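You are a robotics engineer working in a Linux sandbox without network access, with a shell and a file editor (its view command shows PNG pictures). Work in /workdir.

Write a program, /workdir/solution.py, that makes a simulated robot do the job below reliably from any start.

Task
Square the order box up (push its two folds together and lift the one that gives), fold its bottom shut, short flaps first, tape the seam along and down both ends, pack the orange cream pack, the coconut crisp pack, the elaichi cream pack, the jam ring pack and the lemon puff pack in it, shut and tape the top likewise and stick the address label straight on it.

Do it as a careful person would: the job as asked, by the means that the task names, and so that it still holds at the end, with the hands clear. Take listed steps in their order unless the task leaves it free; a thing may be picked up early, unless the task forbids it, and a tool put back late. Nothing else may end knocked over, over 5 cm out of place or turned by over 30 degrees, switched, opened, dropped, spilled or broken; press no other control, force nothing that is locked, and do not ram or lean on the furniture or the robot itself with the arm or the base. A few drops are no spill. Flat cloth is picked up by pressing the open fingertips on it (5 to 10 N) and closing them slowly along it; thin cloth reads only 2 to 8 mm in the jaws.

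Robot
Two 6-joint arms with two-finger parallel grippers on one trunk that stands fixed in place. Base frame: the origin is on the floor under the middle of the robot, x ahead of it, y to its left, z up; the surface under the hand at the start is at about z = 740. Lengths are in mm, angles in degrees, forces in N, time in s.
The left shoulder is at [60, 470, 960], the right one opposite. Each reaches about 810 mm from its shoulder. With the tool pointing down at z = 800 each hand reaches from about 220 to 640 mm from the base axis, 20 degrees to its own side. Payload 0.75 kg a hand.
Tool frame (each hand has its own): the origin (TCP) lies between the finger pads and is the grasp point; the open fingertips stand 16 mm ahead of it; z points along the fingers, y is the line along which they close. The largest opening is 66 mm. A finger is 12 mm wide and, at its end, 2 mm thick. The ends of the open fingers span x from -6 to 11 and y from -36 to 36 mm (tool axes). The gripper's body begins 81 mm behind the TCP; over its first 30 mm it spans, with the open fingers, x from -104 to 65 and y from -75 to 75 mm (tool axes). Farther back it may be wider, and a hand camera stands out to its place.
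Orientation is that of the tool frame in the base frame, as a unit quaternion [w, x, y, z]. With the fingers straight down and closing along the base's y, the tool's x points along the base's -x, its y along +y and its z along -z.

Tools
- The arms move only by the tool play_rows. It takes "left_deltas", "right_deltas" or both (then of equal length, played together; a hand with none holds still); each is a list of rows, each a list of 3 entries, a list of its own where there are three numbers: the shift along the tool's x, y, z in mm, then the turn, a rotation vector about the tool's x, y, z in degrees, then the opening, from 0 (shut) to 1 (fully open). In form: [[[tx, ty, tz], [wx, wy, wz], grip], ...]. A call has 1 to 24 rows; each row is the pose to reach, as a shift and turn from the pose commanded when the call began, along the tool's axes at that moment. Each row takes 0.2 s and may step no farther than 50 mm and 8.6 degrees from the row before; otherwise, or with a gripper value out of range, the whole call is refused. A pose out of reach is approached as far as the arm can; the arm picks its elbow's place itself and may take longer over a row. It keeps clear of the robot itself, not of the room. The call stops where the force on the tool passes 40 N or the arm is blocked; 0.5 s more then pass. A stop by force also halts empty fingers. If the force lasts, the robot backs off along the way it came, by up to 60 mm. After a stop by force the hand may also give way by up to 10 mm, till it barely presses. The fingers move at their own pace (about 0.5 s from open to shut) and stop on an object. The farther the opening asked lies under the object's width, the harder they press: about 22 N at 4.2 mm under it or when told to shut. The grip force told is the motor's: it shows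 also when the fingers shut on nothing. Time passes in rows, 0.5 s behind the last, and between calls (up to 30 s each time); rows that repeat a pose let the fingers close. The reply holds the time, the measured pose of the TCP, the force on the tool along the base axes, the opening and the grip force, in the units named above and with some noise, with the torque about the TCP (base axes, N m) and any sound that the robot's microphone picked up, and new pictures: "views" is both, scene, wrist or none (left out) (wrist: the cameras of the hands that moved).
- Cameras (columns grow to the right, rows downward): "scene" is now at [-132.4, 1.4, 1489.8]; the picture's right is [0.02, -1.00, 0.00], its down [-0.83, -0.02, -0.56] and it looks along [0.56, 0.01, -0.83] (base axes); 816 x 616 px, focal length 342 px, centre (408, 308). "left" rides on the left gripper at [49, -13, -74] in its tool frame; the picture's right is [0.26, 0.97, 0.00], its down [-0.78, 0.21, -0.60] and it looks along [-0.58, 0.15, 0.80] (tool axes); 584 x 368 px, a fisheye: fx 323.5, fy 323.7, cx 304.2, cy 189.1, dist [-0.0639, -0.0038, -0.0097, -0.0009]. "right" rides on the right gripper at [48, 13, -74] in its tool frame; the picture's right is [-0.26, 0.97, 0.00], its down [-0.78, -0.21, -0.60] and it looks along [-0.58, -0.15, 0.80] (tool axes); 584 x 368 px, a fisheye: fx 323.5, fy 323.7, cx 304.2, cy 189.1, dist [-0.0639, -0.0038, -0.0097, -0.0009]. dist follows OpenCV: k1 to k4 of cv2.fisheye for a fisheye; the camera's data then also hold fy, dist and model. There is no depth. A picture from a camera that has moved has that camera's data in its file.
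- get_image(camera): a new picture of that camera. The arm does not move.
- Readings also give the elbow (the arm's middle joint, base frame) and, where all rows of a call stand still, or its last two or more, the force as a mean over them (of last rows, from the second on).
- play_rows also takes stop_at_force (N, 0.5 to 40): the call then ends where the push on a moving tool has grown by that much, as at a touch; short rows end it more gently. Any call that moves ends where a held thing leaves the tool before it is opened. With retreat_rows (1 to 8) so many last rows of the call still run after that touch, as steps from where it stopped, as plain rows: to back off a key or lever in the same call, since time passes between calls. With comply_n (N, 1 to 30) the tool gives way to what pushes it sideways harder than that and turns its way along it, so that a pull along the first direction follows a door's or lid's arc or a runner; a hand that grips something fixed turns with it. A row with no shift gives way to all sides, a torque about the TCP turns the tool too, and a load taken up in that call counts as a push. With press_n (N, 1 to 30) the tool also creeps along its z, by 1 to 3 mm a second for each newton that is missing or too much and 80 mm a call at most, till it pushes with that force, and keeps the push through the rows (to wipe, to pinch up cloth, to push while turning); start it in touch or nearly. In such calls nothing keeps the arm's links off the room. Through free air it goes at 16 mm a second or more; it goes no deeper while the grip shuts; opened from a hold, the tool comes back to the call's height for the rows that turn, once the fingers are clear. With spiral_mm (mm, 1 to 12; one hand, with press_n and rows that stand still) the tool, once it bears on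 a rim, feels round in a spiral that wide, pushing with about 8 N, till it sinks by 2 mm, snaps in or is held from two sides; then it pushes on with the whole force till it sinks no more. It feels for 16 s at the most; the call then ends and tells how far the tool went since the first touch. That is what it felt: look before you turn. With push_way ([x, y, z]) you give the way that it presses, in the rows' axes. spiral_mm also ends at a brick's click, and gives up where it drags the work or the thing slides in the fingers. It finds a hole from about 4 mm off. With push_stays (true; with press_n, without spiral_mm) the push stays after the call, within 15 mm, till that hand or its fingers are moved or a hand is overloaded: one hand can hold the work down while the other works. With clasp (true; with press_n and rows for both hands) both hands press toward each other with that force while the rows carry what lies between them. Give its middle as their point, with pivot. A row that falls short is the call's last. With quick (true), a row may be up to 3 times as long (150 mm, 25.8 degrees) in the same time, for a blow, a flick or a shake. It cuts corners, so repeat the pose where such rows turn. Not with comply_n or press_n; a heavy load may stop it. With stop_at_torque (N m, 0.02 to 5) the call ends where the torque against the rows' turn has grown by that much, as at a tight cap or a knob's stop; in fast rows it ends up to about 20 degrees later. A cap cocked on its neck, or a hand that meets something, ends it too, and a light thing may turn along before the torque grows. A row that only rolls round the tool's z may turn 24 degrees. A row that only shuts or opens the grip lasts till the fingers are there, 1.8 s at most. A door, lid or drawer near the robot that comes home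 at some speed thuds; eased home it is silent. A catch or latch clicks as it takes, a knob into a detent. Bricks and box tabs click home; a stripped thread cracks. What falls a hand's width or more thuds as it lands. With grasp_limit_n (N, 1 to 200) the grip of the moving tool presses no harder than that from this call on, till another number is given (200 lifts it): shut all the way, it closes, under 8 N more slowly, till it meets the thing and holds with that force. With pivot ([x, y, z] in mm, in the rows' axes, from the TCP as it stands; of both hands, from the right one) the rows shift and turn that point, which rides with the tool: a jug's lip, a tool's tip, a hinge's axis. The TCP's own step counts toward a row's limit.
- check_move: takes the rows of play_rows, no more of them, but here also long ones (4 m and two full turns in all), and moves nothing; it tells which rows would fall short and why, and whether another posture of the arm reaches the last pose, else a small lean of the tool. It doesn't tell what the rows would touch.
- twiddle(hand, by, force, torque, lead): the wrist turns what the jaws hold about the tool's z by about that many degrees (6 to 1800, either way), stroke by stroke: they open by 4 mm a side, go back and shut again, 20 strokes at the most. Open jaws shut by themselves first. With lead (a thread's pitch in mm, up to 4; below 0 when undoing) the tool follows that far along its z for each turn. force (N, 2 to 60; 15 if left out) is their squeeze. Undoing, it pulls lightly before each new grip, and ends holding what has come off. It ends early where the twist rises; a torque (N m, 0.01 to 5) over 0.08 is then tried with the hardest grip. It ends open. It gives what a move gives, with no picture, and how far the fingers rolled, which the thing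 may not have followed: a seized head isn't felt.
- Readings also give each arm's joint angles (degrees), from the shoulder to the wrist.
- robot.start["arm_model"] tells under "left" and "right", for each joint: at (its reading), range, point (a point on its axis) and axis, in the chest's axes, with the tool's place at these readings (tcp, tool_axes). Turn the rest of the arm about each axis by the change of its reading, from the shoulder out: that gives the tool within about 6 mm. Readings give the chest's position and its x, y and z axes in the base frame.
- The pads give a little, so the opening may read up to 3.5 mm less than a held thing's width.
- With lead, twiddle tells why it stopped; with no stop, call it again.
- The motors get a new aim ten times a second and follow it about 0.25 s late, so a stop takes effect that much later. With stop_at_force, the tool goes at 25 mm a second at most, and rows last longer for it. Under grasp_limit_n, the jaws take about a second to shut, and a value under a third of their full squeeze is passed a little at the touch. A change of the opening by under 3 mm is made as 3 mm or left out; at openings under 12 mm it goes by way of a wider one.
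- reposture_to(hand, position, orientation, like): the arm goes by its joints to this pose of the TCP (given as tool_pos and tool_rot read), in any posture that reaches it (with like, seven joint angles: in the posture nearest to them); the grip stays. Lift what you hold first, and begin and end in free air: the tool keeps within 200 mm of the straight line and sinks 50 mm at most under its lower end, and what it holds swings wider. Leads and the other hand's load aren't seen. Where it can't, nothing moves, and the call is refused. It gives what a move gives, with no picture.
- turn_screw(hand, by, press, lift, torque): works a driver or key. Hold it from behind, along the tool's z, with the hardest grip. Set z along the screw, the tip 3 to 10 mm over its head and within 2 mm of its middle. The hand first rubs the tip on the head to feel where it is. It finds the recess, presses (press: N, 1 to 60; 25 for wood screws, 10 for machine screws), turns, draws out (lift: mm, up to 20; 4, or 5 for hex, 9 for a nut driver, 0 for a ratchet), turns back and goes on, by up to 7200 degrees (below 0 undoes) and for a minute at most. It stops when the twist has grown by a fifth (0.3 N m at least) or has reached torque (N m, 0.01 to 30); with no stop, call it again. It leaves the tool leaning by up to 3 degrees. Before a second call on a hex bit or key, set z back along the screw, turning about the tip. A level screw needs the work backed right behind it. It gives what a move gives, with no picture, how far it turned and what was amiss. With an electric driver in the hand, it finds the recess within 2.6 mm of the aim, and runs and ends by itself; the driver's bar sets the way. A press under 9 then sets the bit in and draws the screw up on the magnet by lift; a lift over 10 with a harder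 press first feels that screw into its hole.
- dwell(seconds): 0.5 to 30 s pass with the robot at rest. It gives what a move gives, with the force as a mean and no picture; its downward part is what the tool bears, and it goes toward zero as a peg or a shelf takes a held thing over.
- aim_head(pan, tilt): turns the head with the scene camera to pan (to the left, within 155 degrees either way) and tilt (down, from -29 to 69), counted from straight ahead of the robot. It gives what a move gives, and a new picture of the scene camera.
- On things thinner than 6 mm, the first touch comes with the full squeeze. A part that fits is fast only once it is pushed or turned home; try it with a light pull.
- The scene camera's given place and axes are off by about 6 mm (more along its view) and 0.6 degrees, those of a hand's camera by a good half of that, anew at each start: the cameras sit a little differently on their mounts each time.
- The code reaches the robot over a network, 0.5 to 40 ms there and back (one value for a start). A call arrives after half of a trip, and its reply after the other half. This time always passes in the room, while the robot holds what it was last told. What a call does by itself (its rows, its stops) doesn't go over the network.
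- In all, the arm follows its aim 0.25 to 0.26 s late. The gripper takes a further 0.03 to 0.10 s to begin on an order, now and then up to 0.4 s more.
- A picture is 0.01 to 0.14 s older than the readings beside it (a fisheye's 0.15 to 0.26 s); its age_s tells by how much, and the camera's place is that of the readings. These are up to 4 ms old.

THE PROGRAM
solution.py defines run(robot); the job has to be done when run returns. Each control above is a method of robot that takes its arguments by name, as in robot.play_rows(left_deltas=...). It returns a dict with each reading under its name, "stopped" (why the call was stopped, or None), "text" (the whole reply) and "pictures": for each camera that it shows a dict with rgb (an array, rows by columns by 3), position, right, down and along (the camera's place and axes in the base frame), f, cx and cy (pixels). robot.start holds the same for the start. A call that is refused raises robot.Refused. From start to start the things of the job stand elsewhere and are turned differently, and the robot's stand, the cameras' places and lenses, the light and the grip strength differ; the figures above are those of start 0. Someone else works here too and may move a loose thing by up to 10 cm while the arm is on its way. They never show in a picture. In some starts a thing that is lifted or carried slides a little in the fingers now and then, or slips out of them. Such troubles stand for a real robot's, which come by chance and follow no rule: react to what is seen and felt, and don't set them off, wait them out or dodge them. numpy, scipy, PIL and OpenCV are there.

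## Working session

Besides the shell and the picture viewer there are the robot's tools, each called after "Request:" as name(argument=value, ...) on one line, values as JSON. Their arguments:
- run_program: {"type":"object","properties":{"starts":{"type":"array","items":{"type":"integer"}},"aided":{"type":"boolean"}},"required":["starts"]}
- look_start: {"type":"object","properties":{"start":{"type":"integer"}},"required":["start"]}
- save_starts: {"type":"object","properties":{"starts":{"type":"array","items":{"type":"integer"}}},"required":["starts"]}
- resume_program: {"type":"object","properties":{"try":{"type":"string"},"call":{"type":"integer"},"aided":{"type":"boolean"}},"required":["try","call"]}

Start 0 reads:
time: 0.0
left_tool_pos: [420.3, 403.9, 1035.5]
left_tool_rot: [-0.008, 0.001, 1.0, 0.001]
left_wrist_force: [-0.4, 1.0, 0.3]
left_ft_torque: [-0.03, -0.04, -0.02]
left_opening: 66.0
left_finger_force: 0.1
left_joint angles: [10.3, 2.1, 0.0, 92.2, 0.1, 86.6, 10.2]
left_elbow: [129.2, 456.9, 1258.0]
right_tool_pos: [350.9, -24.3, 958.0]
right_tool_rot: [-0.004, -0.002, 1.0, -0.008]
right_wrist_force: [0.2, -0.5, 0.0]
right_ft_torque: [0.02, -0.01, 0.0]
right_opening: 66.0
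right_finger_force: 0.0
right_joint angles: [56.9, 39.2, 0.0, 50.2, 0.0, 91.6, 56.6]
right_elbow: [189.0, -272.9, 1155.0]
chest position: [-0.2, -0.2, 959.9]
chest axes: [[1.0, 0.0, 0.0], [0.0, 1.0, 0.0], [0.0, 0.0, 1.0]]
head pan, tilt: [1.1, 55.8]
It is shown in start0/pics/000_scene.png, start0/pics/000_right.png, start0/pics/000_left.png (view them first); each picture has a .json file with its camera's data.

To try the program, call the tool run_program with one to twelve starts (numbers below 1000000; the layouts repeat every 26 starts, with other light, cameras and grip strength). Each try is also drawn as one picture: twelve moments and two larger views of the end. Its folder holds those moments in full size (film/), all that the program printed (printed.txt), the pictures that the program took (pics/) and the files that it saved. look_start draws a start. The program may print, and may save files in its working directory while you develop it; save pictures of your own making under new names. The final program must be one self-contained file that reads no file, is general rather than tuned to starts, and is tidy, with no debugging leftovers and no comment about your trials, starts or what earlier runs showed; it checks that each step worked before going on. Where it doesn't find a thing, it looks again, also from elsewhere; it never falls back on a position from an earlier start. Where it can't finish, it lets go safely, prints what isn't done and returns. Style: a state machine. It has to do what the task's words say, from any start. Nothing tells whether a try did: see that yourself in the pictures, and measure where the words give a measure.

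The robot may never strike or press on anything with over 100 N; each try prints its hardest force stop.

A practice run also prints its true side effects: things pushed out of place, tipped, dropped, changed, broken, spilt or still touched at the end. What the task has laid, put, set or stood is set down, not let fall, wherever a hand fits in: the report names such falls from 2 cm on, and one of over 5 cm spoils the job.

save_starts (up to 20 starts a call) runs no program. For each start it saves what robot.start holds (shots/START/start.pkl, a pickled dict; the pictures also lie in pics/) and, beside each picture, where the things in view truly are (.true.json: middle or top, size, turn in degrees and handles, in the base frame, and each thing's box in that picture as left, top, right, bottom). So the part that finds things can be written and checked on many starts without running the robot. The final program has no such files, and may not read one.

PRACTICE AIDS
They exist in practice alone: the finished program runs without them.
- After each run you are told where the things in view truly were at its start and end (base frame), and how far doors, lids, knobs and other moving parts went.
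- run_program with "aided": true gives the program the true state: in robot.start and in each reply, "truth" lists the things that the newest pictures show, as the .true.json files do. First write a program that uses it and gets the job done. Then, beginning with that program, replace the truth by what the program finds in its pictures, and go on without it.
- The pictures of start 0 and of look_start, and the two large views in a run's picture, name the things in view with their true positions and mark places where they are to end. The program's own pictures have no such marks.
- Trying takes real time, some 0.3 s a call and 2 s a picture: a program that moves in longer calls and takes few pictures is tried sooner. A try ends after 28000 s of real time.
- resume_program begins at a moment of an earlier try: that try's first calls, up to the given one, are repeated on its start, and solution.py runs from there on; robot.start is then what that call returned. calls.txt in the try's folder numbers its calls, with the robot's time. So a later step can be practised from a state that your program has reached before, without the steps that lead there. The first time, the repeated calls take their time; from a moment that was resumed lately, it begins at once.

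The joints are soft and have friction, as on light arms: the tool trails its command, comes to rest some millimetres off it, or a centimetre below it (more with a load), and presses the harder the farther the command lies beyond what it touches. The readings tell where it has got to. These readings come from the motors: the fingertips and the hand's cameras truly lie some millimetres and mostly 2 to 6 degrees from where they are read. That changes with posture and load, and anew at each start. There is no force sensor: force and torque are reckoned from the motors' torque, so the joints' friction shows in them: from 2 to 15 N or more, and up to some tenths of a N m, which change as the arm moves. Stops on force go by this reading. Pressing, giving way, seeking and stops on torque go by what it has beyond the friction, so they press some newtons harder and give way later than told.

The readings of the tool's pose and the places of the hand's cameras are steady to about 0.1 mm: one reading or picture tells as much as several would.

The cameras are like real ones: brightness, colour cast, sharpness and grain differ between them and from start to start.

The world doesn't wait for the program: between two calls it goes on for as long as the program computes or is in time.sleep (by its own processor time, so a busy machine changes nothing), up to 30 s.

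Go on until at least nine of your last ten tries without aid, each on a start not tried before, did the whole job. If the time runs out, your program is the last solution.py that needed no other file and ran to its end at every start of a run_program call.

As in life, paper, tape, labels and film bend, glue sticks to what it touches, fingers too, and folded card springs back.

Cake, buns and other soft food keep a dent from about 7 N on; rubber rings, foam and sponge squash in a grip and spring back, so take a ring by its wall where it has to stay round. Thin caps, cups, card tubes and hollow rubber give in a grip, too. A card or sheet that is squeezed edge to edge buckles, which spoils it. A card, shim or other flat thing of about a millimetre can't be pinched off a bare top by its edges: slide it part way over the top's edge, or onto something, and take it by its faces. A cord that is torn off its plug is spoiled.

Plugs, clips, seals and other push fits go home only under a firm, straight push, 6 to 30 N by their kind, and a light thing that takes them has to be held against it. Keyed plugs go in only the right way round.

```bash
cd /workdir; ls -laR . | head -50; nproc; free -g; python3 -V
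```

```text
.:
total 16
drwxr-xr-x  4 agent agent 4096 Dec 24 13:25 .
drwxr-xr-x 22 root  root  4096 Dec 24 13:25 ..
drwxr-xr-x  2 agent agent 4096 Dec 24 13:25 pics
drwxr-xr-x  3 agent agent 4096 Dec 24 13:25 start0

./pics:
total 8
drwxr-xr-x 2 agent agent 4096 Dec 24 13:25 .
drwxr-xr-x 4 agent agent 4096 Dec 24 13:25 ..

./start0:
total 12
drwxr-xr-x 3 agent agent 4096 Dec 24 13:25 .
drwxr-xr-x 4 agent agent 4096 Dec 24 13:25 ..
drwxr-xr-x 2 agent agent 4096 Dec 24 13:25 pics

./start0/pics:
total 1308
drwxr-xr-x 2 agent agent   4096 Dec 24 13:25 .
drwxr-xr-x 3 agent agent   4096 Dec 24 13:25 ..
-rw-r--r-- 1 agent agent    274 Jan  1  1970 000_left.json
-rw-r--r-- 1 agent agent 311767 Jan  1  1970 000_left.png
-rw-r--r-- 1 agent agent    277 Jan  1  1970 000_right.json
-rw-r--r-- 1 agent agent 325846 Jan  1  1970 000_right.png
-rw-r--r-- 1 agent agent    194 Jan  1  1970 000_scene.json
-rw-r--r-- 1 agent agent 673635 Jan  1  1970 000_scene.png
2
               total        used        free      shared  buff/cache   available
Mem:               3           0           3           0           0           3
Swap:              0           0           0
Python 3.13.15
```

View /workdir/start0/pics/000_scene.png

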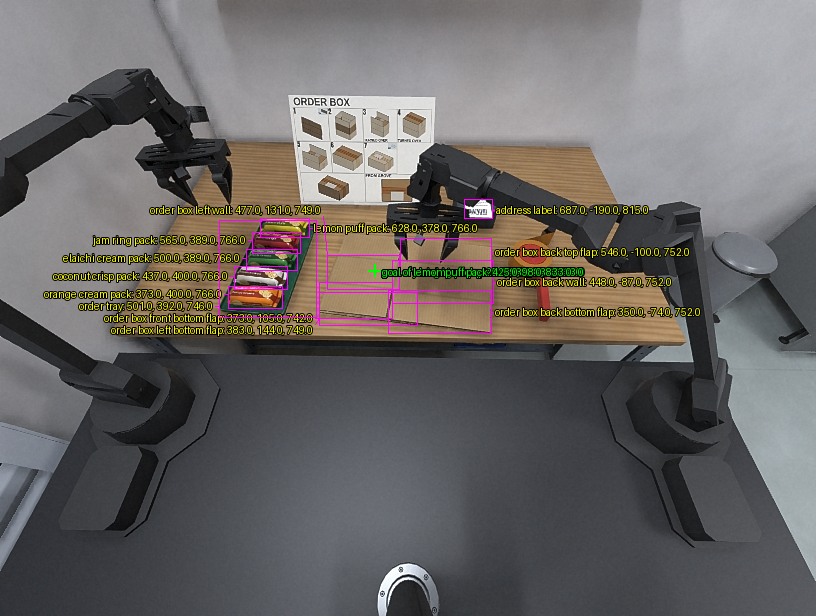

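View /workdir/start0/pics/000_right.png

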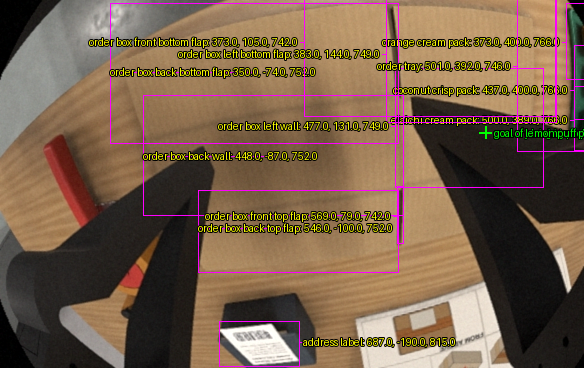

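View /workdir/start0/pics/000_left.png

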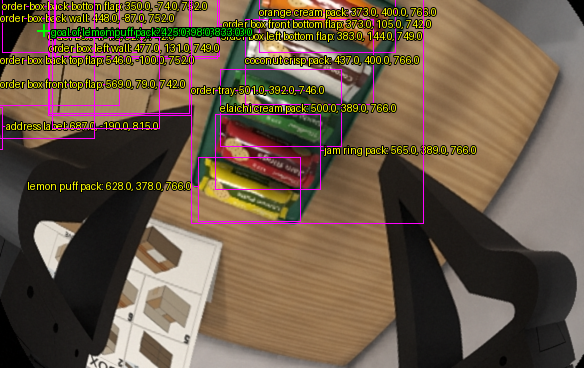

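Request:
save_starts(starts=[0,1,2,3,4,5,6,7,8,9,10,11,12,13,14,15,16,17,18,19])

```text
shots/0: start.pkl, pics/000_scene.true.json, pics/000_right.true.json, pics/000_left.true.json
shots/1: start.pkl, pics/000_scene.true.json, pics/000_right.true.json, pics/000_left.true.json
shots/2: start.pkl, pics/000_scene.true.json, pics/000_right.true.json, pics/000_left.true.json
shots/3: start.pkl, pics/000_scene.true.json, pics/000_right.true.json, pics/000_left.true.json
shots/4: start.pkl, pics/000_scene.true.json, pics/000_right.true.json, pics/000_left.true.json
shots/5: start.pkl, pics/000_scene.true.json, pics/000_right.true.json, pics/000_left.true.json
shots/6: start.pkl, pics/000_scene.true.json, pics/000_right.true.json, pics/000_left.true.json
shots/7: start.pkl, pics/000_scene.true.json, pics/000_right.true.json, pics/000_left.true.json
shots/8: start.pkl, pics/000_scene.true.json, pics/000_right.true.json, pics/000_left.true.json
shots/9: start.pkl, pics/000_scene.true.json, pics/000_right.true.json, pics/000_left.true.json
shots/10: start.pkl, pics/000_scene.true.json, pics/000_right.true.json, pics/000_left.true.json
shots/11: start.pkl, pics/000_scene.true.json, pics/000_right.true.json, pics/000_left.true.json
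shots/12: start.pkl, pics/000_scene.true.json, pics/000_right.true.json, pics/000_left.true.json
shots/13: start.pkl, pics/000_scene.true.json, pics/000_right.true.json, pics/000_left.true.json
shots/14: start.pkl, pics/000_scene.true.json, pics/000_right.true.json, pics/000_left.true.json
shots/15: start.pkl, pics/000_scene.true.json, pics/000_right.true.json, pics/000_left.true.json
shots/16: start.pkl, pics/000_scene.true.json, pics/000_right.true.json, pics/000_left.true.json
shots/17: start.pkl, pics/000_scene.true.json, pics/000_right.true.json, pics/000_left.true.json
shots/18: start.pkl, pics/000_scene.true.json, pics/000_right.true.json, pics/000_left.true.json
shots/19: start.pkl, pics/000_scene.true.json, pics/000_right.true.json, pics/000_left.true.json
```

Request:
look_start(start=1)

```text
time: 0.0
left_tool_pos: [395.7, 388.7, 1034.0]
left_tool_rot: [-0.007, 0.001, 1.0, 0.001]
left_wrist_force: [-0.5, 0.5, 0.4]
left_ft_torque: [-0.02, 0.01, -0.02]
left_opening: 66.0
left_finger_force: 0.1
left_joint angles: [13.5, -1.9, 0.0, 97.2, 0.1, 85.5, 13.4]
left_elbow: [107.9, 457.8, 1261.9]
right_tool_pos: [352.6, -9.0, 987.9]
right_tool_rot: [-0.005, -0.002, 1.0, -0.008]
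right_wrist_force: [0.8, 0.1, -0.9]
right_ft_torque: [0.02, 0.0, 0.0]
right_opening: 66.0
right_finger_force: 0.1
right_joint angles: [57.6, 45.6, 0.0, 32.7, 0.0, 102.8, 57.4]
right_elbow: [197.2, -254.1, 1127.1]
chest position: [-0.1, 0.0, 960.1]
chest axes: [[1.0, 0.0, 0.0], [0.0, 1.0, 0.0], [0.0, 0.0, 1.0]]
head pan, tilt: [-0.5, 57.4]
pictures: runs/002_start1/pics/000_scene.png, runs/002_start1/pics/000_right.png, runs/002_start1/pics/000_left.png
```

```bash
cd /workdir; ls -R shots/0; cat shots/0/pics/000_scene.true.json; echo; cat shots/0/pics/000_scene.json; cat shots/0/pics/000_left.json; python3 -c "
import pickle
s=pickle.load(open('shots/0/start.pkl','rb'))
for k,v in s.items():
    if k!='pictures': print(k,':',v)
for k,v in s['pictures'].items():
    print(k,{a:(b if a!='rgb' else b.shape) for a,b in v.items()})
"; pip list 2>/dev/null
```

```text
shots/0:
pics
start.pkl

shots/0/pics:
000_left.json
000_left.png
000_left.true.json
000_right.json
000_right.png
000_right.true.json
000_scene.json
000_scene.png
000_scene.true.json
{"time_s": 0.0, "things": [{"name": "order box", "centre": [471.0, 92.0, 742.0], "size": [260.0, 106.0, 4.0], "yaw": -98.0, "tilt": 0, "foot_top_z": [740.0, 743.0]}, {"name": "orange cream pack", "centre": [373.0, 400.0, 766.0], "size": [135.0, 47.0, 44.0], "yaw": -94.0, "tilt": 0, "foot_top_z": [744.0, 788.0], "box": [228, 286, 282, 308]}, {"name": "order box inside", "top": [425.0, 98.0, 833.0], "size": [248.0, 168.0], "yaw": -98.0}, {"name": "coconut crisp pack", "centre": [437.0, 400.0, 766.0], "size": [135.0, 47.0, 44.0], "yaw": -97.0, "tilt": 0, "foot_top_z": [744.0, 788.0], "box": [234, 266, 287, 289]}, {"name": "elaichi cream pack", "centre": [500.0, 389.0, 766.0], "size": [135.0, 47.0, 44.0], "yaw": -93.0, "tilt": 0, "foot_top_z":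 [744.0, 788.0], "box": [246, 249, 297, 270]}, {"name": "jam ring pack", "centre": [565.0, 389.0, 766.0], "size": [135.0, 47.0, 44.0], "yaw": -96.0, "tilt": 0, "foot_top_z": [744.0, 788.0], "box": [252, 232, 300, 253]}, {"name": "lemon puff pack", "centre": [628.0, 378.0, 766.0], "size": [135.0, 47.0, 44.0], "yaw": -94.0, "tilt": 0, "foot_top_z": [744.0, 788.0], "box": [260, 218, 309, 237]}, {"name": "address label", "centre": [687.0, -190.0, 815.0], "size": [76.0, 114.0, 0.0], "yaw": -90.0, "tilt": 0, "foot_top_z": [814.0, 816.0], "box": [464, 199, 492, 218]}, {"name": "order box back bottom flap", "centre": [350.0, -74.0, 752.0], "handles": [[307.0, -111.0, 752.0]], "moves": "turns", "axis": [-0.13, -0.99, 0.0], "pivot": [395.0, -80.0, 752.0], "now": 0.0, "shut_open": [90.0, 0.0], "box": [388, 290, 491, 333]}, {"name": "order box back wall", "centre": [448.0, -87.0, 752.0], "moves": "turns", "axis": [-0.99, 0.13, 0.0], "pivot": [431.0, -215.0, 750.0], "now": 178.0, "shut_open": [90.0, 0.0], "box": [392, 260, 493, 303]}, {"name": "order box front bottom flap", "centre": [373.0, 105.0, 742.0], "handles": [[342.0, 152.0, 742.0]], "moves": "turns", "axis": [0.13, 0.99, 0.0], "pivot": [419.0, 99.0, 742.0], "now": 0.0, "shut_open": [90.0, 0.0], "box": [319, 292, 417, 325]}, {"name": "order box left bottom flap", "centre": [383.0, 144.0, 749.0], "handles": [[342.0, 120.0, 750.0]], "moves": "turns", "axis": [-0.13, -0.99, 0.03], "pivot": [428.0, 138.0, 749.0], "now": 0.0, "shut_open": [90.0, 0.0], "box": [319, 282, 392, 318]}, {"name": "order box left wall", "centre": [477.0, 131.0, 749.0], "moves": "turns", "axis": [-0.99, 0.13, 0.0], "pivot": [465.0, 42.0, 750.0], "now": 2.0, "shut_open": [90.0, 0.0], "box": [327, 255, 399, 289]}, {"name": "order box back top flap", "centre":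 [546.0, -100.0, 752.0], "handles": [[583.0, -105.0, 752.0]], "moves": "turns", "axis": [0.13, 0.99, 0.0], "pivot": [500.0, -94.0, 752.0], "now": 0.0, "shut_open": [90.0, 0.0], "box": [400, 238, 491, 271]}, {"name": "order tray", "centre": [501.0, 392.0, 746.0], "size": [170.0, 335.0, 13.0], "yaw": -95.0, "tilt": 0, "foot_top_z": [740.0, 753.0], "box": [219, 220, 316, 317]}, {"name": "order box front top flap", "centre": [569.0, 79.0, 742.0], "handles": [[606.0, 74.0, 742.0]], "moves": "turns", "axis": [-0.13, -0.99, 0.0], "pivot": [524.0, 85.0, 742.0], "now": 0.0, "shut_open": [90.0, 0.0]}]}
{"position": [-132.4, 1.4, 1489.8], "right": [0.0184, -0.9998, 0.0], "down": [-0.8269, -0.0152, -0.5621], "along": [0.5621, 0.0103, -0.827], "f": 341.8, "cx": 408.0, "cy": 308.0, "age_s": 0.037}{"position": [372.7, 391.7, 1110.0], "right": [-0.256, 0.9666, 0.0046], "down": [0.7845, 0.2051, 0.5853], "along": [0.5649, 0.1535, -0.8108], "f": 323.5, "cx": 304.2, "cy": 189.1, "fy": 323.7, "dist": [-0.0639, -0.0038, -0.0097, -0.0009], "model": "fisheye", "age_s": 0.186}stopped : None
text : time: 0.0
left_tool_pos: [420.3, 403.9, 1035.5]
left_tool_rot: [-0.008, 0.001, 1.0, 0.001]
left_wrist_force: [-0.4, 1.0, 0.3]
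left_ft_torque: [-0.03, -0.04, -0.02]
left_opening: 66.0
left_finger_force: 0.1
left_joint angles: [10.3, 2.1, 0.0, 92.2, 0.1, 86.6, 10.2]
left_elbow: [129.2, 456.9, 1258.0]
right_tool_pos: [350.9, -24.3, 958.0]
right_tool_rot: [-0.004, -0.002, 1.0, -0.008]
right_wrist_force: [0.2, -0.5, 0.0]
right_ft_torque: [0.02, -0.01, 0.0]
right_opening: 66.0
right_finger_force: 0.0
right_joint angles: [56.9, 39.2, 0.0, 50.2, 0.0, 91.6, 56.6]
right_elbow: [189.0, -272.9, 1155.0]
chest position: [-0.2, -0.2, 959.9]
chest axes: [[1.0, 0.0, 0.0], [0.0, 1.0, 0.0], [0.0, 0.0, 1.0]]
head pan, tilt: [1.1, 55.8]
time : 0.0
left_tool_pos : [420.3, 403.9, 1035.5]
left_tool_rot : [-0.008, 0.001, 1.0, 0.001]
left_wrist_force : [-0.4, 1.0, 0.3]
left_ft_torque : [-0.03, -0.04, -0.02]
left_opening : 66.0
left_finger_force : 0.1
left_joint angles : [10.3, 2.1, 0.0, 92.2, 0.1, 86.6, 10.2]
left_elbow : [129.2, 456.9, 1258.0]
right_tool_pos : [350.9, -24.3, 958.0]
right_tool_rot : [-0.004, -0.002, 1.0, -0.008]
right_wrist_force : [0.2, -0.5, 0.0]
right_ft_torque : [0.02, -0.01, 0.0]
right_opening : 66.0
right_finger_force : 0.0
right_joint angles : [56.9, 39.2, 0.0, 50.2, 0.0, 91.6, 56.6]
right_elbow : [189.0, -272.9, 1155.0]
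chest position : [-0.2, -0.2, 959.9]
chest axes : [[1.0, 0.0, 0.0], [0.0, 1.0, 0.0], [0.0, 0.0, 1.0]]
head pan, tilt : [1.1, 55.8]
arm_model : {'left': {'at': [10.32, 2.05, 0.0, 92.24, 0.09, 86.61, 10.22], 'range': [[-175.0, 175.0], [-104.0, 70.0], [0.0, 0.0], [2.0, 178.0], [-175.0, 175.0], [-105.0, 126.0], [-175.0, 175.0]], 'point': [[60.0, 470.0, -48.1], [60.0, 470.0, 0.0], [60.0, 470.0, 0.0], [129.1, 457.4, 297.7], [325.3, 421.7, 282.7], [423.4, 403.8, 275.2], [421.8, 403.9, 170.5]], 'axis': [[0.0, 0.0, -1.0], [0.1792, 0.9838, 0.0], [0.0, 0.0, 0.0], [0.1792, 0.9838, 0.0], [-0.981, 0.1787, 0.0749], [0.1791, 0.9838, -0.0016], [0.0158, -0.0012, 0.9999]], 'slides': [False, False, False, False, False, False, False], 'tcp': [420.4, 404.0, 75.5], 'tool_axes': [[-0.9999, 0.001, 0.015], [0.001, 1.0, 0.0012], [-0.015, 0.0012, -0.9999]]}, 'right': {'at': [56.88, 39.22, 0.0, 50.21, 0.01, 91.63, 56.61], 'range': [[-175.0, 175.0], [-104.0, 70.0], [0.0, 0.0], [2.0, 178.0], [-175.0, 175.0], [-105.0, 126.0], [-175.0, 175.0]], 'point': [[60.0, -470.0, -48.0], [60.0, -470.0, 0.0], [60.0, -470.0, 0.0], [188.9, -272.5, 194.8], [298.1, -105.0, 196.8], [352.8, -21.3, 197.7], [351.7, -22.9, 93.0]], 'axis': [[0.0, 0.0, 1.0], [-0.8375, 0.5465, 0.0], [0.0, 0.0, 0.0], [-0.8375, 0.5465, 0.0], [0.5464, 0.8374, 0.0099], [-0.8375, 0.5465, 0.0002], [-0.0103, -0.0154, -0.9998]], 'slides': [False, False, False, False, False, False, False], 'tcp': [350.8, -24.3, -2.0], 'tool_axes': [[-0.9999, -0.0038, 0.0096], [-0.004, 0.9999, -0.0154], [-0.0095, -0.0154, -0.9998]]}}
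scene {'position': array([-1.3240e+02,  1.4000e+00,  1.4898e+03]), 'right': array([ 0.0184, -0.9998,  0.    ]), 'down': array([-0.8269, -0.0152, -0.5621]), 'along': array([ 0.5621,  0.0103, -0.827 ]), 'f': 341.8, 'cx': 408.0, 'cy': 308.0, 'age_s': 0.037, 'rgb': (616, 816, 3)}
right {'position': array([ 302.5,  -10.5, 1031.7]), 'right': array([ 0.2514,  0.9677, -0.0177]), 'down': array([ 0.7821, -0.1923,  0.5928]), 'along': array([ 0.5702, -0.1629, -0.8051]), 'f': 323.5, 'cx': 304.2, 'cy': 189.1, 'fy': 323.7, 'dist': array([-0.0639, -0.0038, -0.0097, -0.0009]), 'model': 'fisheye', 'age_s': 0.166, 'rgb': (368, 584, 3)}
left {'position': array([ 372.7,  391.7, 1110. ]), 'right': array([-0.256 ,  0.9666,  0.0046]), 'down': array([0.7845, 0.2051, 0.5853]), 'along': array([ 0.5649,  0.1535, -0.8108]), 'f': 323.5, 'cx': 304.2, 'cy': 189.1, 'fy': 323.7, 'dist': array([-0.0639, -0.0038, -0.0097, -0.0009]), 'model': 'fisheye', 'age_s': 0.186, 'rgb': (368, 584, 3)}
```

View /workdir/runs/002_start1/pics/000_scene.png

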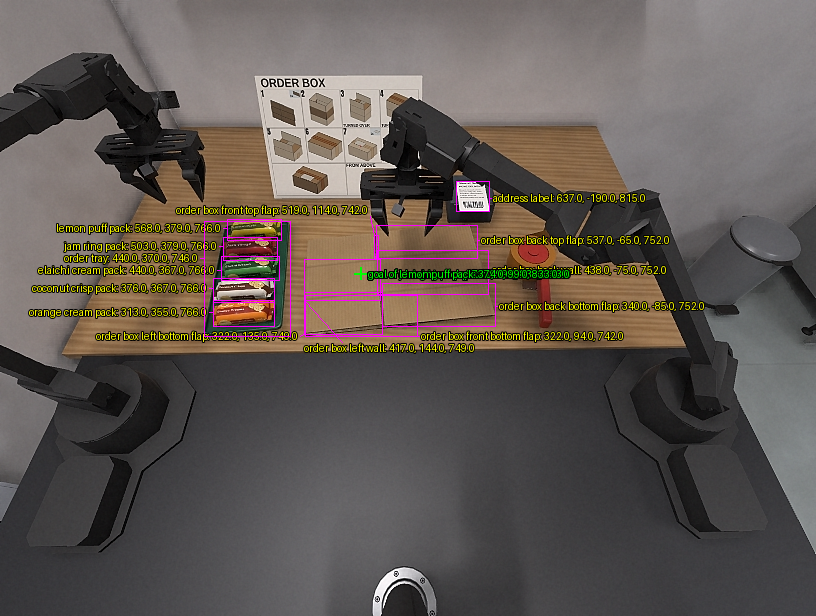

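```bash
cd /workdir; mkdir -p tmp; cat > tmp/a.py <<'E'
import pickle,json,numpy as np,cv2
for i in range(20):
    t=json.load(open(f'shots/{i}/pics/000_scene.true.json'))['things']
    d={x['name']:x for x in t}
    s=pickle.load(open(f'shots/{i}/start.pkl','rb'))
    def g(n): 
        return (d[n]['centre'],d[n].get('yaw'),d[n].get('size')) if n in d else None
    print(i,g('order box'),g('order tray'),g('address label'),s['left_tool_pos'],s['right_tool_pos'],s['chest position'])
    print('    ',[ (n[:6],d[n]['centre'][:2]) for n in d if 'pack' in n], [n for n in d if 'order box' not in n and 'pack' not in n])
ims=[]
for i in range(6):
    s=pickle.load(open(f'shots/{i}/start.pkl','rb'))
    im=s['pictures']['scene']['rgb'][60:380,150:650]
    ims.append(cv2.resize(im,None,fx=1.6,fy=1.6,interpolation=cv2.INTER_CUBIC))
cv2.imwrite('tmp/m.png',np.vstack([np.hstack(ims[i:i+2]) for i in (0,2,4)])[...,::-1])
E
python3 tmp/a.py; python3 -c "import numpy,scipy,cv2,PIL;print(numpy.__version__,scipy.__version__,cv2.__version__,PIL.__version__)"; python3 -c "import matplotlib" ; python3 -c "import mujoco"; which gcc
```

```text
0 ([471.0, 92.0, 742.0], -98.0, [260.0, 106.0, 4.0]) ([501.0, 392.0, 746.0], -95.0, [170.0, 335.0, 13.0]) ([687.0, -190.0, 815.0], -90.0, [76.0, 114.0, 0.0]) [420.3, 403.9, 1035.5] [350.9, -24.3, 958.0] [-0.2, -0.2, 959.9]
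     [('orange', [373.0, 400.0]), ('coconu', [437.0, 400.0]), ('elaich', [500.0, 389.0]), ('jam ri', [565.0, 389.0]), ('lemon ', [628.0, 378.0])] ['address label', 'order tray']
1 ([421.0, 104.0, 742.0], -84.0, [260.0, 106.0, 4.0]) ([440.0, 370.0, 746.0], -85.0, [170.0, 335.0, 13.0]) ([637.0, -190.0, 815.0], -90.0, [76.0, 114.0, 0.0]) [395.7, 388.7, 1034.0] [352.6, -9.0, 987.9] [-0.1, 0.0, 960.1]
     [('orange', [313.0, 355.0]), ('coconu', [376.0, 367.0]), ('elaich', [440.0, 367.0]), ('jam ri', [503.0, 379.0]), ('lemon ', [568.0, 379.0])] ['address label', 'order tray']
2 ([467.0, 104.0, 742.0], -82.0, [260.0, 106.0, 4.0]) ([495.0, 384.0, 746.0], -85.0, [170.0, 335.0, 13.0]) ([700.0, -188.0, 815.0], -91.0, [76.0, 114.0, 0.0]) [346.4, 430.4, 1018.2] [352.1, 2.4, 958.3] [0.2, -0.0, 960.0]
     [('orange', [367.0, 371.0]), ('coconu', [431.0, 382.0]), ('elaich', [495.0, 381.0]), ('jam ri', [558.0, 393.0]), ('lemon ', [622.0, 392.0])] ['address label', 'order tray']
3 ([458.0, 117.0, 742.0], -89.0, [260.0, 106.0, 4.0]) ([505.0, 393.0, 746.0], -95.0, [170.0, 335.0, 13.0]) ([698.0, -193.0, 815.0], -91.0, [76.0, 114.0, 0.0]) [312.4, 343.1, 1039.2] [287.3, 16.6, 958.4] [0.1, -0.0, 960.0]
     [('orange', [378.0, 402.0]), ('coconu', [442.0, 402.0]), ('elaich', [505.0, 390.0]), ('jam ri', [569.0, 391.0]), ('lemon ', [633.0, 379.0])] ['address label', 'order tray']
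4 ([454.0, 129.0, 742.0], -93.0, [260.0, 106.0, 4.0]) ([492.0, 384.0, 746.0], -89.0, [170.0, 335.0, 13.0]) ([687.0, -190.0, 815.0], -90.0, [76.0, 114.0, 0.0]) [371.5, 361.2, 1032.4] [285.5, 34.6, 957.9] [0.0, 0.1, 960.3]
     [('orange', [364.0, 377.0]), ('coconu', [428.0, 385.0]), ('elaich', [492.0, 381.0]), ('jam ri', [556.0, 388.0]), ('lemon ', [620.0, 384.0])] ['address label', 'order tray']
5 ([420.0, 103.0, 742.0], -90.0, [260.0, 106.0, 4.0]) ([439.0, 369.0, 746.0], -86.0, [170.0, 335.0, 13.0]) ([637.0, -190.0, 815.0], -90.0, [76.0, 114.0, 0.0]) [359.1, 453.4, 1012.4] [352.0, 5.6, 958.3] [0.0, -0.1, 960.1]
     [('orange', [312.0, 358.0]), ('coconu', [375.0, 368.0]), ('elaich', [439.0, 366.0]), ('jam ri', [503.0, 376.0]), ('lemon ', [567.0, 375.0])] ['address label', 'order tray']
6 ([422.0, 193.0, 742.0], -88.0, [260.0, 106.0, 4.0]) ([452.0, 441.0, 746.0], -85.0, [170.0, 335.0, 13.0]) ([637.0, -140.0, 815.0], -90.0, [76.0, 114.0, 0.0]) [315.5, 359.6, 1032.2] [284.9, 38.2, 958.1] [0.2, 0.2, 959.9]
     [('orange', [325.0, 427.0]), ('coconu', [388.0, 439.0]), ('elaich', [452.0, 438.0]), ('jam ri', [515.0, 450.0]), ('lemon ', [580.0, 450.0])] ['address label', 'order tray']
7 ([406.0, 130.0, 742.0], -100.0, [260.0, 106.0, 4.0]) ([449.0, 423.0, 746.0], -87.0, [170.0, 335.0, 13.0]) ([660.0, -140.0, 815.0], -95.0, [76.0, 114.0, 0.0]) [354.5, 456.5, 983.6] [285.6, 33.0, 957.9] [0.0, 0.0, 959.9]
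     [('orange', [321.0, 413.0]), ('coconu', [385.0, 422.0]), ('elaich', [449.0, 420.0]), ('jam ri', [512.0, 429.0]), ('lemon ', [577.0, 426.0])] ['address label', 'order tray']
8 ([454.0, 101.0, 742.0], -86.0, [260.0, 106.0, 4.0]) ([504.0, 377.0, 746.0], -82.0, [170.0, 335.0, 13.0]) ([680.0, -188.0, 815.0], -90.0, [76.0, 114.0, 0.0]) [335.6, 321.9, 1032.4] [286.0, 28.5, 957.9] [0.1, 0.0, 960.2]
     [('orange', [377.0, 357.0]), ('coconu', [440.0, 371.0]), ('elaich', [504.0, 374.0]), ('jam ri', [567.0, 388.0]), ('lemon ', [631.0, 391.0])] ['address label', 'order tray']
9 None None ([698.0, -192.0, 815.0], -89.0, [76.0, 114.0, 0.0]) [302.3, 352.3, 1071.9] [352.2, -2.3, 958.8] [0.0, -0.0, 959.7]
     [('orange', [348.0, 369.0]), ('coconu', [412.0, 376.0]), ('elaich', [476.0, 370.0]), ('jam ri', [540.0, 376.0]), ('lemon ', [604.0, 370.0])] ['address label', 'red tape gun']
10 ([467.0, 78.0, 742.0], -91.0, [260.0, 106.0, 4.0]) None ([687.0, -190.0, 815.0], -90.0, [76.0, 114.0, 0.0]) [370.3, 385.1, 1076.6] [353.0, 2.1, 983.4] [-0.0, -0.2, 960.2]
     [('orange', [357.0, 372.0]), ('coconu', [421.0, 379.0]), ('elaich', [485.0, 374.0]), ('jam ri', [549.0, 380.0]), ('lemon ', [613.0, 375.0])] ['address label']
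11 ([409.0, 113.0, 742.0], -100.0, [260.0, 106.0, 4.0]) None ([637.0, -190.0, 815.0], -90.0, [76.0, 114.0, 0.0]) [338.9, 426.2, 1076.1] [286.2, 22.2, 957.9] [-0.2, 0.0, 959.8]
     [('orange', [309.0, 359.0]), ('coconu', [372.0, 369.0]), ('elaich', [437.0, 367.0]), ('jam ri', [500.0, 377.0]), ('lemon ', [564.0, 375.0])] ['address label']
12 ([468.0, 142.0, 742.0], -97.0, [260.0, 106.0, 4.0]) None ([687.0, -190.0, 815.0], -90.0, [76.0, 114.0, 0.0]) [375.7, 413.4, 1071.0] [352.0, 13.2, 957.9] [-0.1, 0.1, 960.0]
     [('orange', [358.0, 393.0]), ('coconu', [422.0, 400.0]), ('elaich', [486.0, 396.0]), ('jam ri', [550.0, 404.0]), ('lemon ', [614.0, 400.0])] ['address label']
13 ([470.0, 173.0, 742.0], -92.0, [260.0, 106.0, 4.0]) ([491.0, 412.0, 746.0], -92.0, [170.0, 335.0, 13.0]) ([692.0, -138.0, 815.0], -92.0, [76.0, 114.0, 0.0]) [376.1, 418.5, 1015.1] [352.0, 7.3, 957.8] [-0.1, -0.1, 959.9]
     [('orange', [363.0, 413.0]), ('coconu', [427.0, 417.0]), ('elaich', [491.0, 409.0]), ('jam ri', [555.0, 413.0]), ('lemon ', [619.0, 405.0])] ['address label', 'order tray']
14 ([472.0, 136.0, 742.0], -92.0, [260.0, 106.0, 4.0]) ([506.0, 388.0, 746.0], -93.0, [170.0, 335.0, 13.0]) ([687.0, -190.0, 815.0], -90.0, [76.0, 114.0, 0.0]) [318.3, 416.5, 1025.6] [351.8, -12.0, 958.2] [-0.0, -0.1, 960.0]
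     [('orange', [378.0, 391.0]), ('coconu', [442.0, 394.0]), ('elaich', [506.0, 385.0]), ('jam ri', [570.0, 388.0]), ('lemon ', [633.0, 379.0])] ['address label', 'order tray']
15 ([418.0, 120.0, 742.0], -90.0, [260.0, 106.0, 4.0]) None ([637.0, -190.0, 815.0], -90.0, [76.0, 114.0, 0.0]) [362.7, 374.6, 1090.8] [286.4, 27.4, 958.2] [0.2, 0.0, 960.2]
     [('orange', [325.0, 362.0]), ('coconu', [389.0, 368.0]), ('elaich', [453.0, 362.0]), ('jam ri', [517.0, 368.0]), ('lemon ', [581.0, 362.0])] ['address label']
16 ([468.0, 170.0, 742.0], -90.0, [260.0, 106.0, 4.0]) ([498.0, 411.0, 746.0], -89.0, [170.0, 335.0, 13.0]) ([687.0, -140.0, 815.0], -90.0, [76.0, 114.0, 0.0]) [379.8, 436.7, 1055.1] [285.1, 41.9, 958.2] [0.1, 0.1, 959.8]
     [('orange', [371.0, 405.0]), ('coconu', [434.0, 413.0]), ('elaich', [498.0, 408.0]), ('jam ri', [562.0, 416.0]), ('lemon ', [626.0, 412.0])] ['address label', 'order tray', 'red tape gun']
17 ([476.0, 76.0, 742.0], -89.0, [260.0, 106.0, 4.0]) None ([684.0, -192.0, 815.0], -87.0, [76.0, 114.0, 0.0]) [332.0, 406.4, 1041.2] [351.5, 17.3, 958.0] [-0.1, -0.2, 960.0]
     [('orange', [351.0, 402.0]), ('coconu', [415.0, 408.0]), ('elaich', [479.0, 401.0]), ('jam ri', [543.0, 406.0]), ('lemon ', [607.0, 399.0])] ['address label']
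18 ([407.0, 154.0, 742.0], -85.0, [260.0, 106.0, 4.0]) ([443.0, 436.0, 746.0], -96.0, [170.0, 335.0, 13.0]) ([672.0, -140.0, 815.0], -90.0, [76.0, 114.0, 0.0]) [387.6, 420.1, 1054.3] [286.2, 33.8, 985.2] [0.0, -0.1, 960.1]
     [('orange', [316.0, 447.0]), ('coconu', [380.0, 446.0]), ('elaich', [443.0, 433.0]), ('jam ri', [507.0, 432.0]), ('lemon ', [570.0, 419.0])] ['address label', 'order tray']
19 None None ([674.0, -142.0, 815.0], -89.0, [76.0, 114.0, 0.0]) [261.3, 357.9, 1091.3] [285.3, 36.1, 958.1] [0.1, -0.2, 960.0]
     [('orange', [304.0, 422.0]), ('coconu', [367.0, 432.0]), ('elaich', [431.0, 430.0]), ('jam ri', [495.0, 439.0]), ('lemon ', [559.0, 437.0])] ['address label', 'red tape gun']
2.3.5 1.16.1 4.12.0 12.3.0Traceback (most recent call last):
  File "<string>", line 1, in <module>
    import matplotlib
ModuleNotFoundError: No module named 'matplotlib'
which: no gcc in (/usr/local/sbin:/usr/local/bin:/usr/sbin:/usr/bin:/sbin:/bin)
```

View /workdir/tmp/m.png

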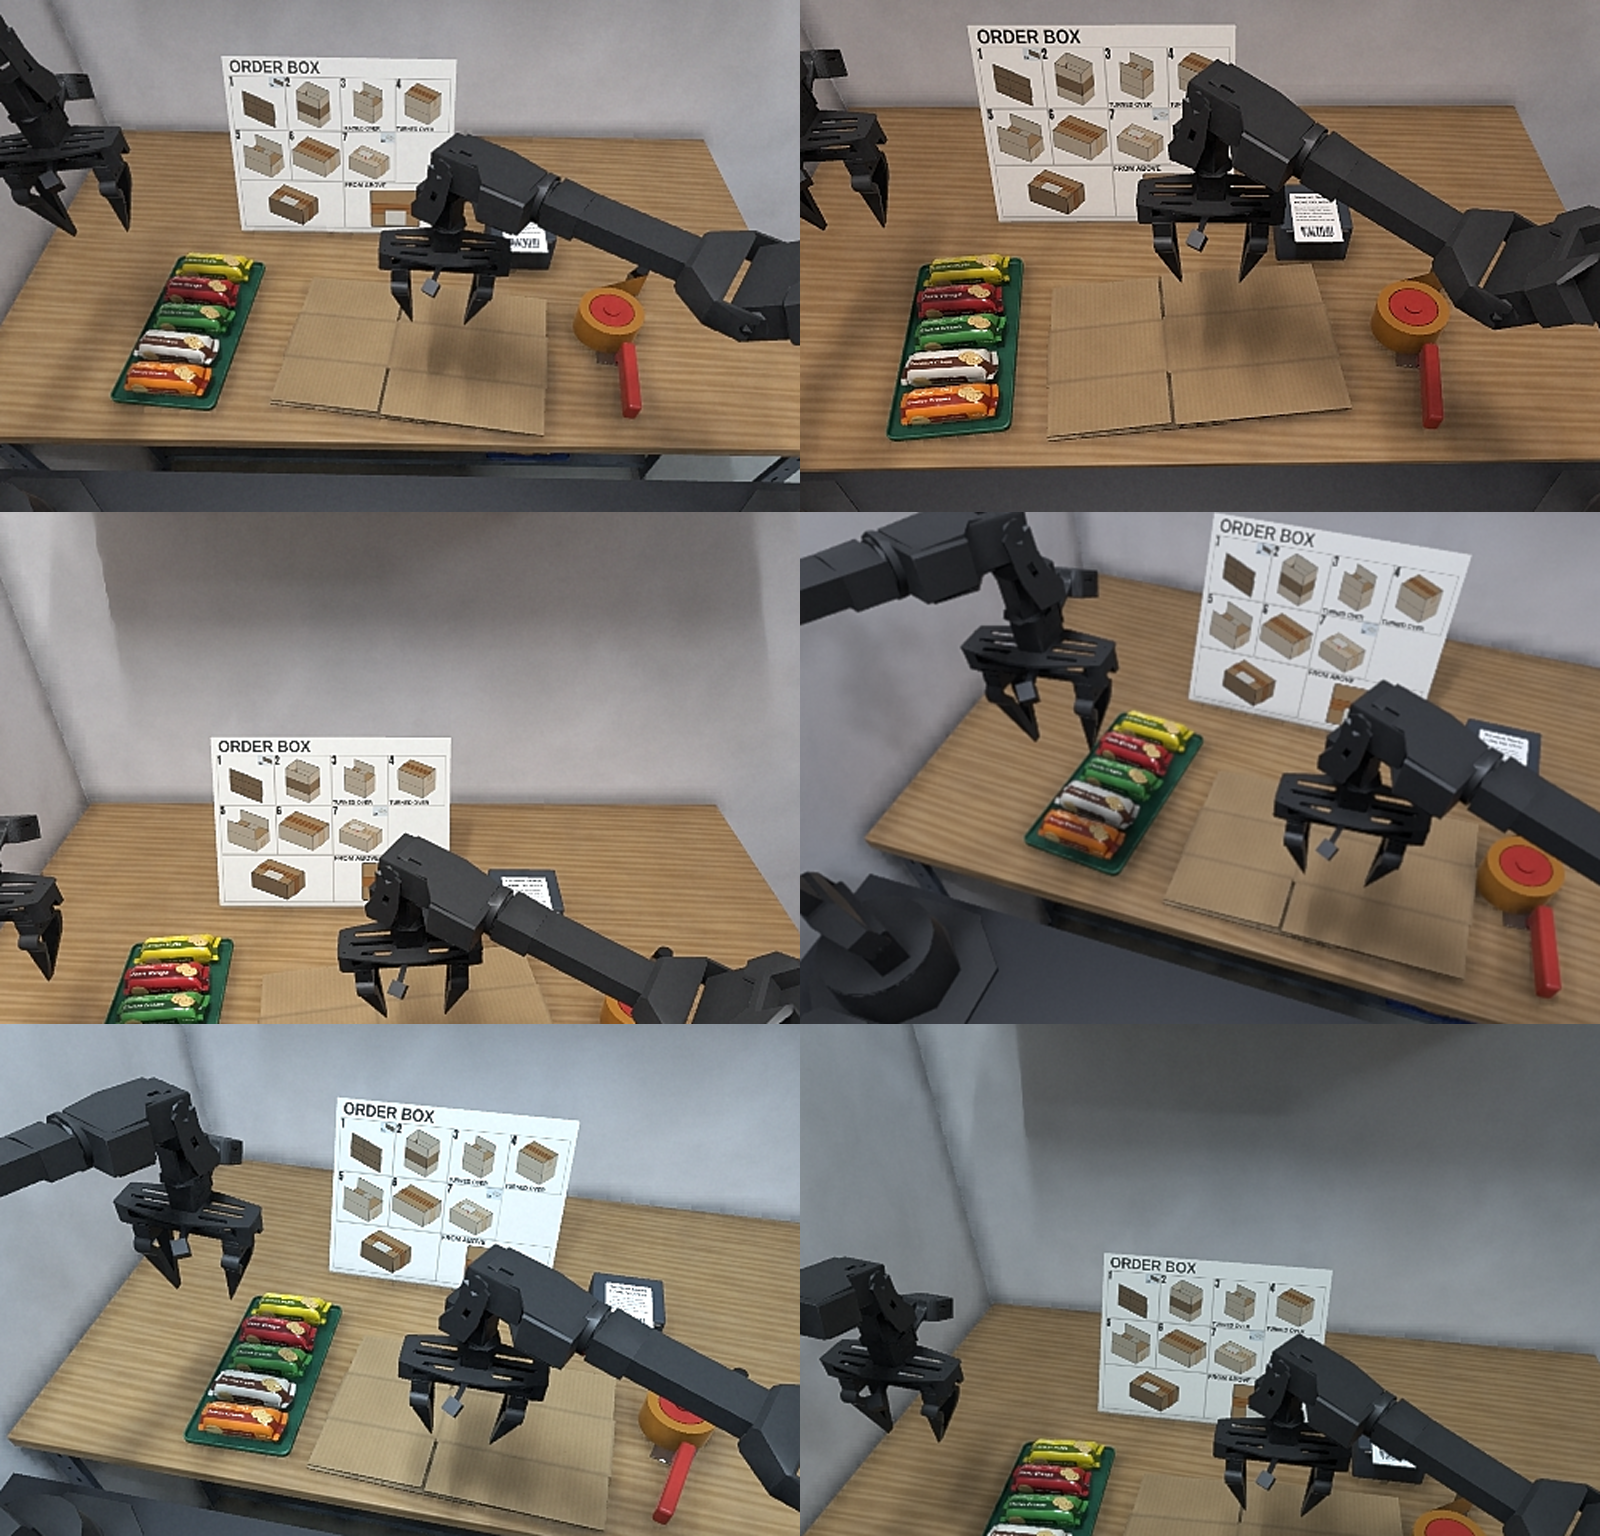

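```bash
cd /workdir; python3 -c "import mujoco; print(mujoco.__version__)"; python3 -m pip list 2>/dev/null | head -40; cat > tmp/a.py <<'E'
import pickle,json,numpy as np,cv2,glob
names={}
for f in sorted(glob.glob('shots/*/pics/*.true.json')):
    for x in json.load(open(f))['things']:
        names.setdefault(x['name'],[]).append((f,x))
for n,v in names.items():
    print(n,len(v))
for f,x in names['red tape gun']: print(f,x)
for n in names:
    if 'order box' in n:
        c=[x for f,x in names[n] if f.startswith('shots/5/') or f.startswith('shots/15/') or f.startswith('shots/16/')]
        if c: print(c[-1])
E
python3 tmp/a.py
```

```text
3.10.0
order box 54
orange cream pack 60
order box inside 60
coconut crisp pack 60
elaichi cream pack 60
jam ring pack 60
lemon puff pack 60
address label 60
order box back bottom flap 60
order box back wall 60
order box front bottom flap 60
order box left bottom flap 60
order box left wall 60
order box back top flap 57
order tray 39
order box front top flap 54
order box left top flap 27
red tape gun 9
shots/16/pics/000_left.true.json {'name': 'red tape gun', 'centre': [470.0, -203.0, 769.0], 'size': [307.0, 125.0, 58.0], 'yaw': -5.0, 'tilt': 0, 'foot_top_z': [740.0, 798.0], 'handles': [[375.0, -213.0, 769.0]], 'box': [-19, 53, 16, 137]}
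shots/16/pics/000_right.true.json {'name': 'red tape gun', 'centre': [470.0, -203.0, 769.0], 'size': [307.0, 125.0, 58.0], 'yaw': -5.0, 'tilt': 0, 'foot_top_z': [740.0, 798.0], 'handles': [[375.0, -213.0, 769.0]], 'box': [96, 146, 232, 335]}
shots/16/pics/000_scene.true.json {'name': 'red tape gun', 'centre': [470.0, -203.0, 769.0], 'size': [307.0, 125.0, 58.0], 'yaw': -5.0, 'tilt': 0, 'foot_top_z': [740.0, 798.0], 'handles': [[375.0, -213.0, 769.0]], 'box': [489, 313, 541, 422]}
shots/19/pics/000_left.true.json {'name': 'red tape gun', 'centre': [428.0, -232.0, 769.0], 'size': [307.0, 125.0, 58.0], 'yaw': 24.0, 'tilt': 0, 'foot_top_z': [740.0, 798.0], 'handles': [[350.0, -286.0, 769.0]], 'box': [-19, 43, 42, 137]}
shots/19/pics/000_right.true.json {'name': 'red tape gun', 'centre': [428.0, -232.0, 769.0], 'size': [307.0, 125.0, 58.0], 'yaw': 24.0, 'tilt': 0, 'foot_top_z': [740.0, 798.0], 'handles': [[350.0, -286.0, 769.0]], 'box': [35, 121, 170, 282]}
shots/19/pics/000_scene.true.json {'name': 'red tape gun', 'centre': [428.0, -232.0, 769.0], 'size': [307.0, 125.0, 58.0], 'yaw': 24.0, 'tilt': 0, 'foot_top_z': [740.0, 798.0], 'handles': [[350.0, -286.0, 769.0]], 'box': [553, 316, 621, 417]}
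shots/9/pics/000_left.true.json {'name': 'red tape gun', 'centre': [469.0, -269.0, 769.0], 'size': [307.0, 125.0, 58.0], 'yaw': -9.0, 'tilt': 0, 'foot_top_z': [740.0, 798.0], 'handles': [[374.0, -272.0, 769.0]], 'box': [-20, 13, 46, 149]}
shots/9/pics/000_right.true.json {'name': 'red tape gun', 'centre': [469.0, -269.0, 769.0], 'size': [307.0, 125.0, 58.0], 'yaw': -9.0, 'tilt': 0, 'foot_top_z': [740.0, 798.0], 'handles': [[374.0, -272.0, 769.0]], 'box': [45, 44, 169, 283]}
shots/9/pics/000_scene.true.json {'name': 'red tape gun', 'centre': [469.0, -269.0, 769.0], 'size': [307.0, 125.0, 58.0], 'yaw': -9.0, 'tilt': 0, 'foot_top_z': [740.0, 798.0], 'handles': [[374.0, -272.0, 769.0]], 'box': [537, 283, 585, 363]}
{'name': 'order box', 'centre': [420.0, 103.0, 742.0], 'size': [260.0, 106.0, 4.0], 'yaw': -90.0, 'tilt': 0, 'foot_top_z': [740.0, 743.0]}
{'name': 'order box inside', 'top': [373.0, 103.0, 833.0], 'size': [248.0, 168.0], 'yaw': -90.0}
{'name': 'order box back bottom flap', 'centre': [322.0, -78.0, 752.0], 'handles': [[285.0, -120.0, 752.0]], 'moves': 'turns', 'axis': [0.01, -1.0, 0.0], 'pivot': [368.0, -77.0, 752.0], 'now': 0.0, 'shut_open': [90.0, 0.0], 'box': [416, 408, 536, 461]}
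{'name': 'order box back wall', 'centre': [421.0, -77.0, 752.0], 'moves': 'turns', 'axis': [-1.0, -0.01, 0.0], 'pivot': [422.0, -207.0, 750.0], 'now': 178.0, 'shut_open': [90.0, 0.0], 'box': [419, 371, 533, 423]}
{'name': 'order box front bottom flap', 'centre': [321.0, 102.0, 742.0], 'handles': [[284.0, 144.0, 742.0]], 'moves': 'turns', 'axis': [-0.01, 1.0, 0.0], 'pivot': [367.0, 102.0, 742.0], 'now': 0.0, 'shut_open': [90.0, 0.0], 'box': [337, 410, 450, 451]}
{'name': 'order box left bottom flap', 'centre': [325.0, 142.0, 749.0], 'handles': [[288.0, 113.0, 750.0]], 'moves': 'turns', 'axis': [0.01, -1.0, 0.03], 'pivot': [371.0, 143.0, 749.0], 'now': 0.0, 'shut_open': [90.0, 0.0], 'box': [337, 398, 419, 442]}
{'name': 'order box left wall', 'centre': [420.0, 143.0, 749.0], 'moves': 'turns', 'axis': [-1.0, -0.01, 0.0], 'pivot': [420.0, 53.0, 750.0], 'now': 2.0, 'shut_open': [90.0, 0.0], 'box': [346, 366, 424, 406]}
{'name': 'order box back top flap', 'centre': [520.0, -76.0, 752.0], 'handles': [[557.0, -76.0, 752.0]], 'moves': 'turns', 'axis': [-0.01, 1.0, 0.0], 'pivot': [474.0, -77.0, 752.0], 'now': 0.0, 'shut_open': [90.0, 0.0], 'box': [426, 346, 527, 384]}
{'name': 'order box front top flap', 'centre': [519.0, 104.0, 742.0], 'handles': [[556.0, 104.0, 742.0]], 'moves': 'turns', 'axis': [0.01, -1.0, 0.0], 'pivot': [473.0, 103.0, 742.0], 'now': 0.0, 'shut_open': [90.0, 0.0]}
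{'name': 'order box left top flap', 'centre': [513.0, 160.0, 749.0], 'handles': [[551.0, 160.0, 749.0]], 'moves': 'turns', 'axis': [0.0, 1.0, -0.03], 'pivot': [468.0, 160.0, 749.0], 'now': 0.0, 'shut_open': [90.0, 0.0], 'box': [326, 214, 401, 245]}
```

```bash
cd /workdir; cat > solution.py <<'E'
import numpy as np, os, sys, json, time
from scipy.spatial.transform import Rotation as Rot
def quat(R):
    q=Rot.from_matrix(R).as_quat(); return [float(q[3]),float(q[0]),float(q[1]),float(q[2])]
def frame(z,y):
    z=np.array(z,float); z/=np.linalg.norm(z); y=np.array(y,float); y-=z*(y@z); y/=np.linalg.norm(y)
    return np.column_stack([np.cross(y,z),y,z])
def run(robot):
    print(os.getcwd(), os.listdir('.'), os.path.exists('/workdir/tmp/a.py'), sys.version)
    print([a for a in dir(robot) if not a.startswith('_')])
    print(json.dumps(robot.start.get('truth')))
    r=robot.reposture_to(hand='right',position=[330,-400,1050],orientation=quat(frame([0,0,-1],[0,1,0])))
    print(r['text'])
    r=robot.aim_head(pan=0,tilt=48)
    print(r['text']); print(r.keys()); print(json.dumps(r.get('truth')))
    # card close-up
    r=robot.reposture_to(hand='left',position=[560,150,960],orientation=quat(frame([0.5,0,-0.86],[0,1,0])))
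    print(r['text'])
    r=robot.get_image(camera='left'); print(r['text'])
    for p,z in [([420,-260,900],[0,0,-1]),([500,-260,870],[0,0,-1]),([580,-190,880],[0.3,0,-1])]:
        try:
            r=robot.reposture_to(hand='right',position=p,orientation=quat(frame(z,[0,1,0])))
            print(r['text'])
            r=robot.get_image(camera='right')
        except robot.Refused as e: print('refused',e)
    r=robot.play_rows(right_deltas=[[[0,0,-20],[0,0,0],0]]*5,views='both'); print(r['text'])
    r=robot.check_move(right_deltas=[[[0,0,-20],[0,0,0],0],[[-500,0,-20],[0,0,0],0]]); print(r)
E

```

```text
(no output)
```

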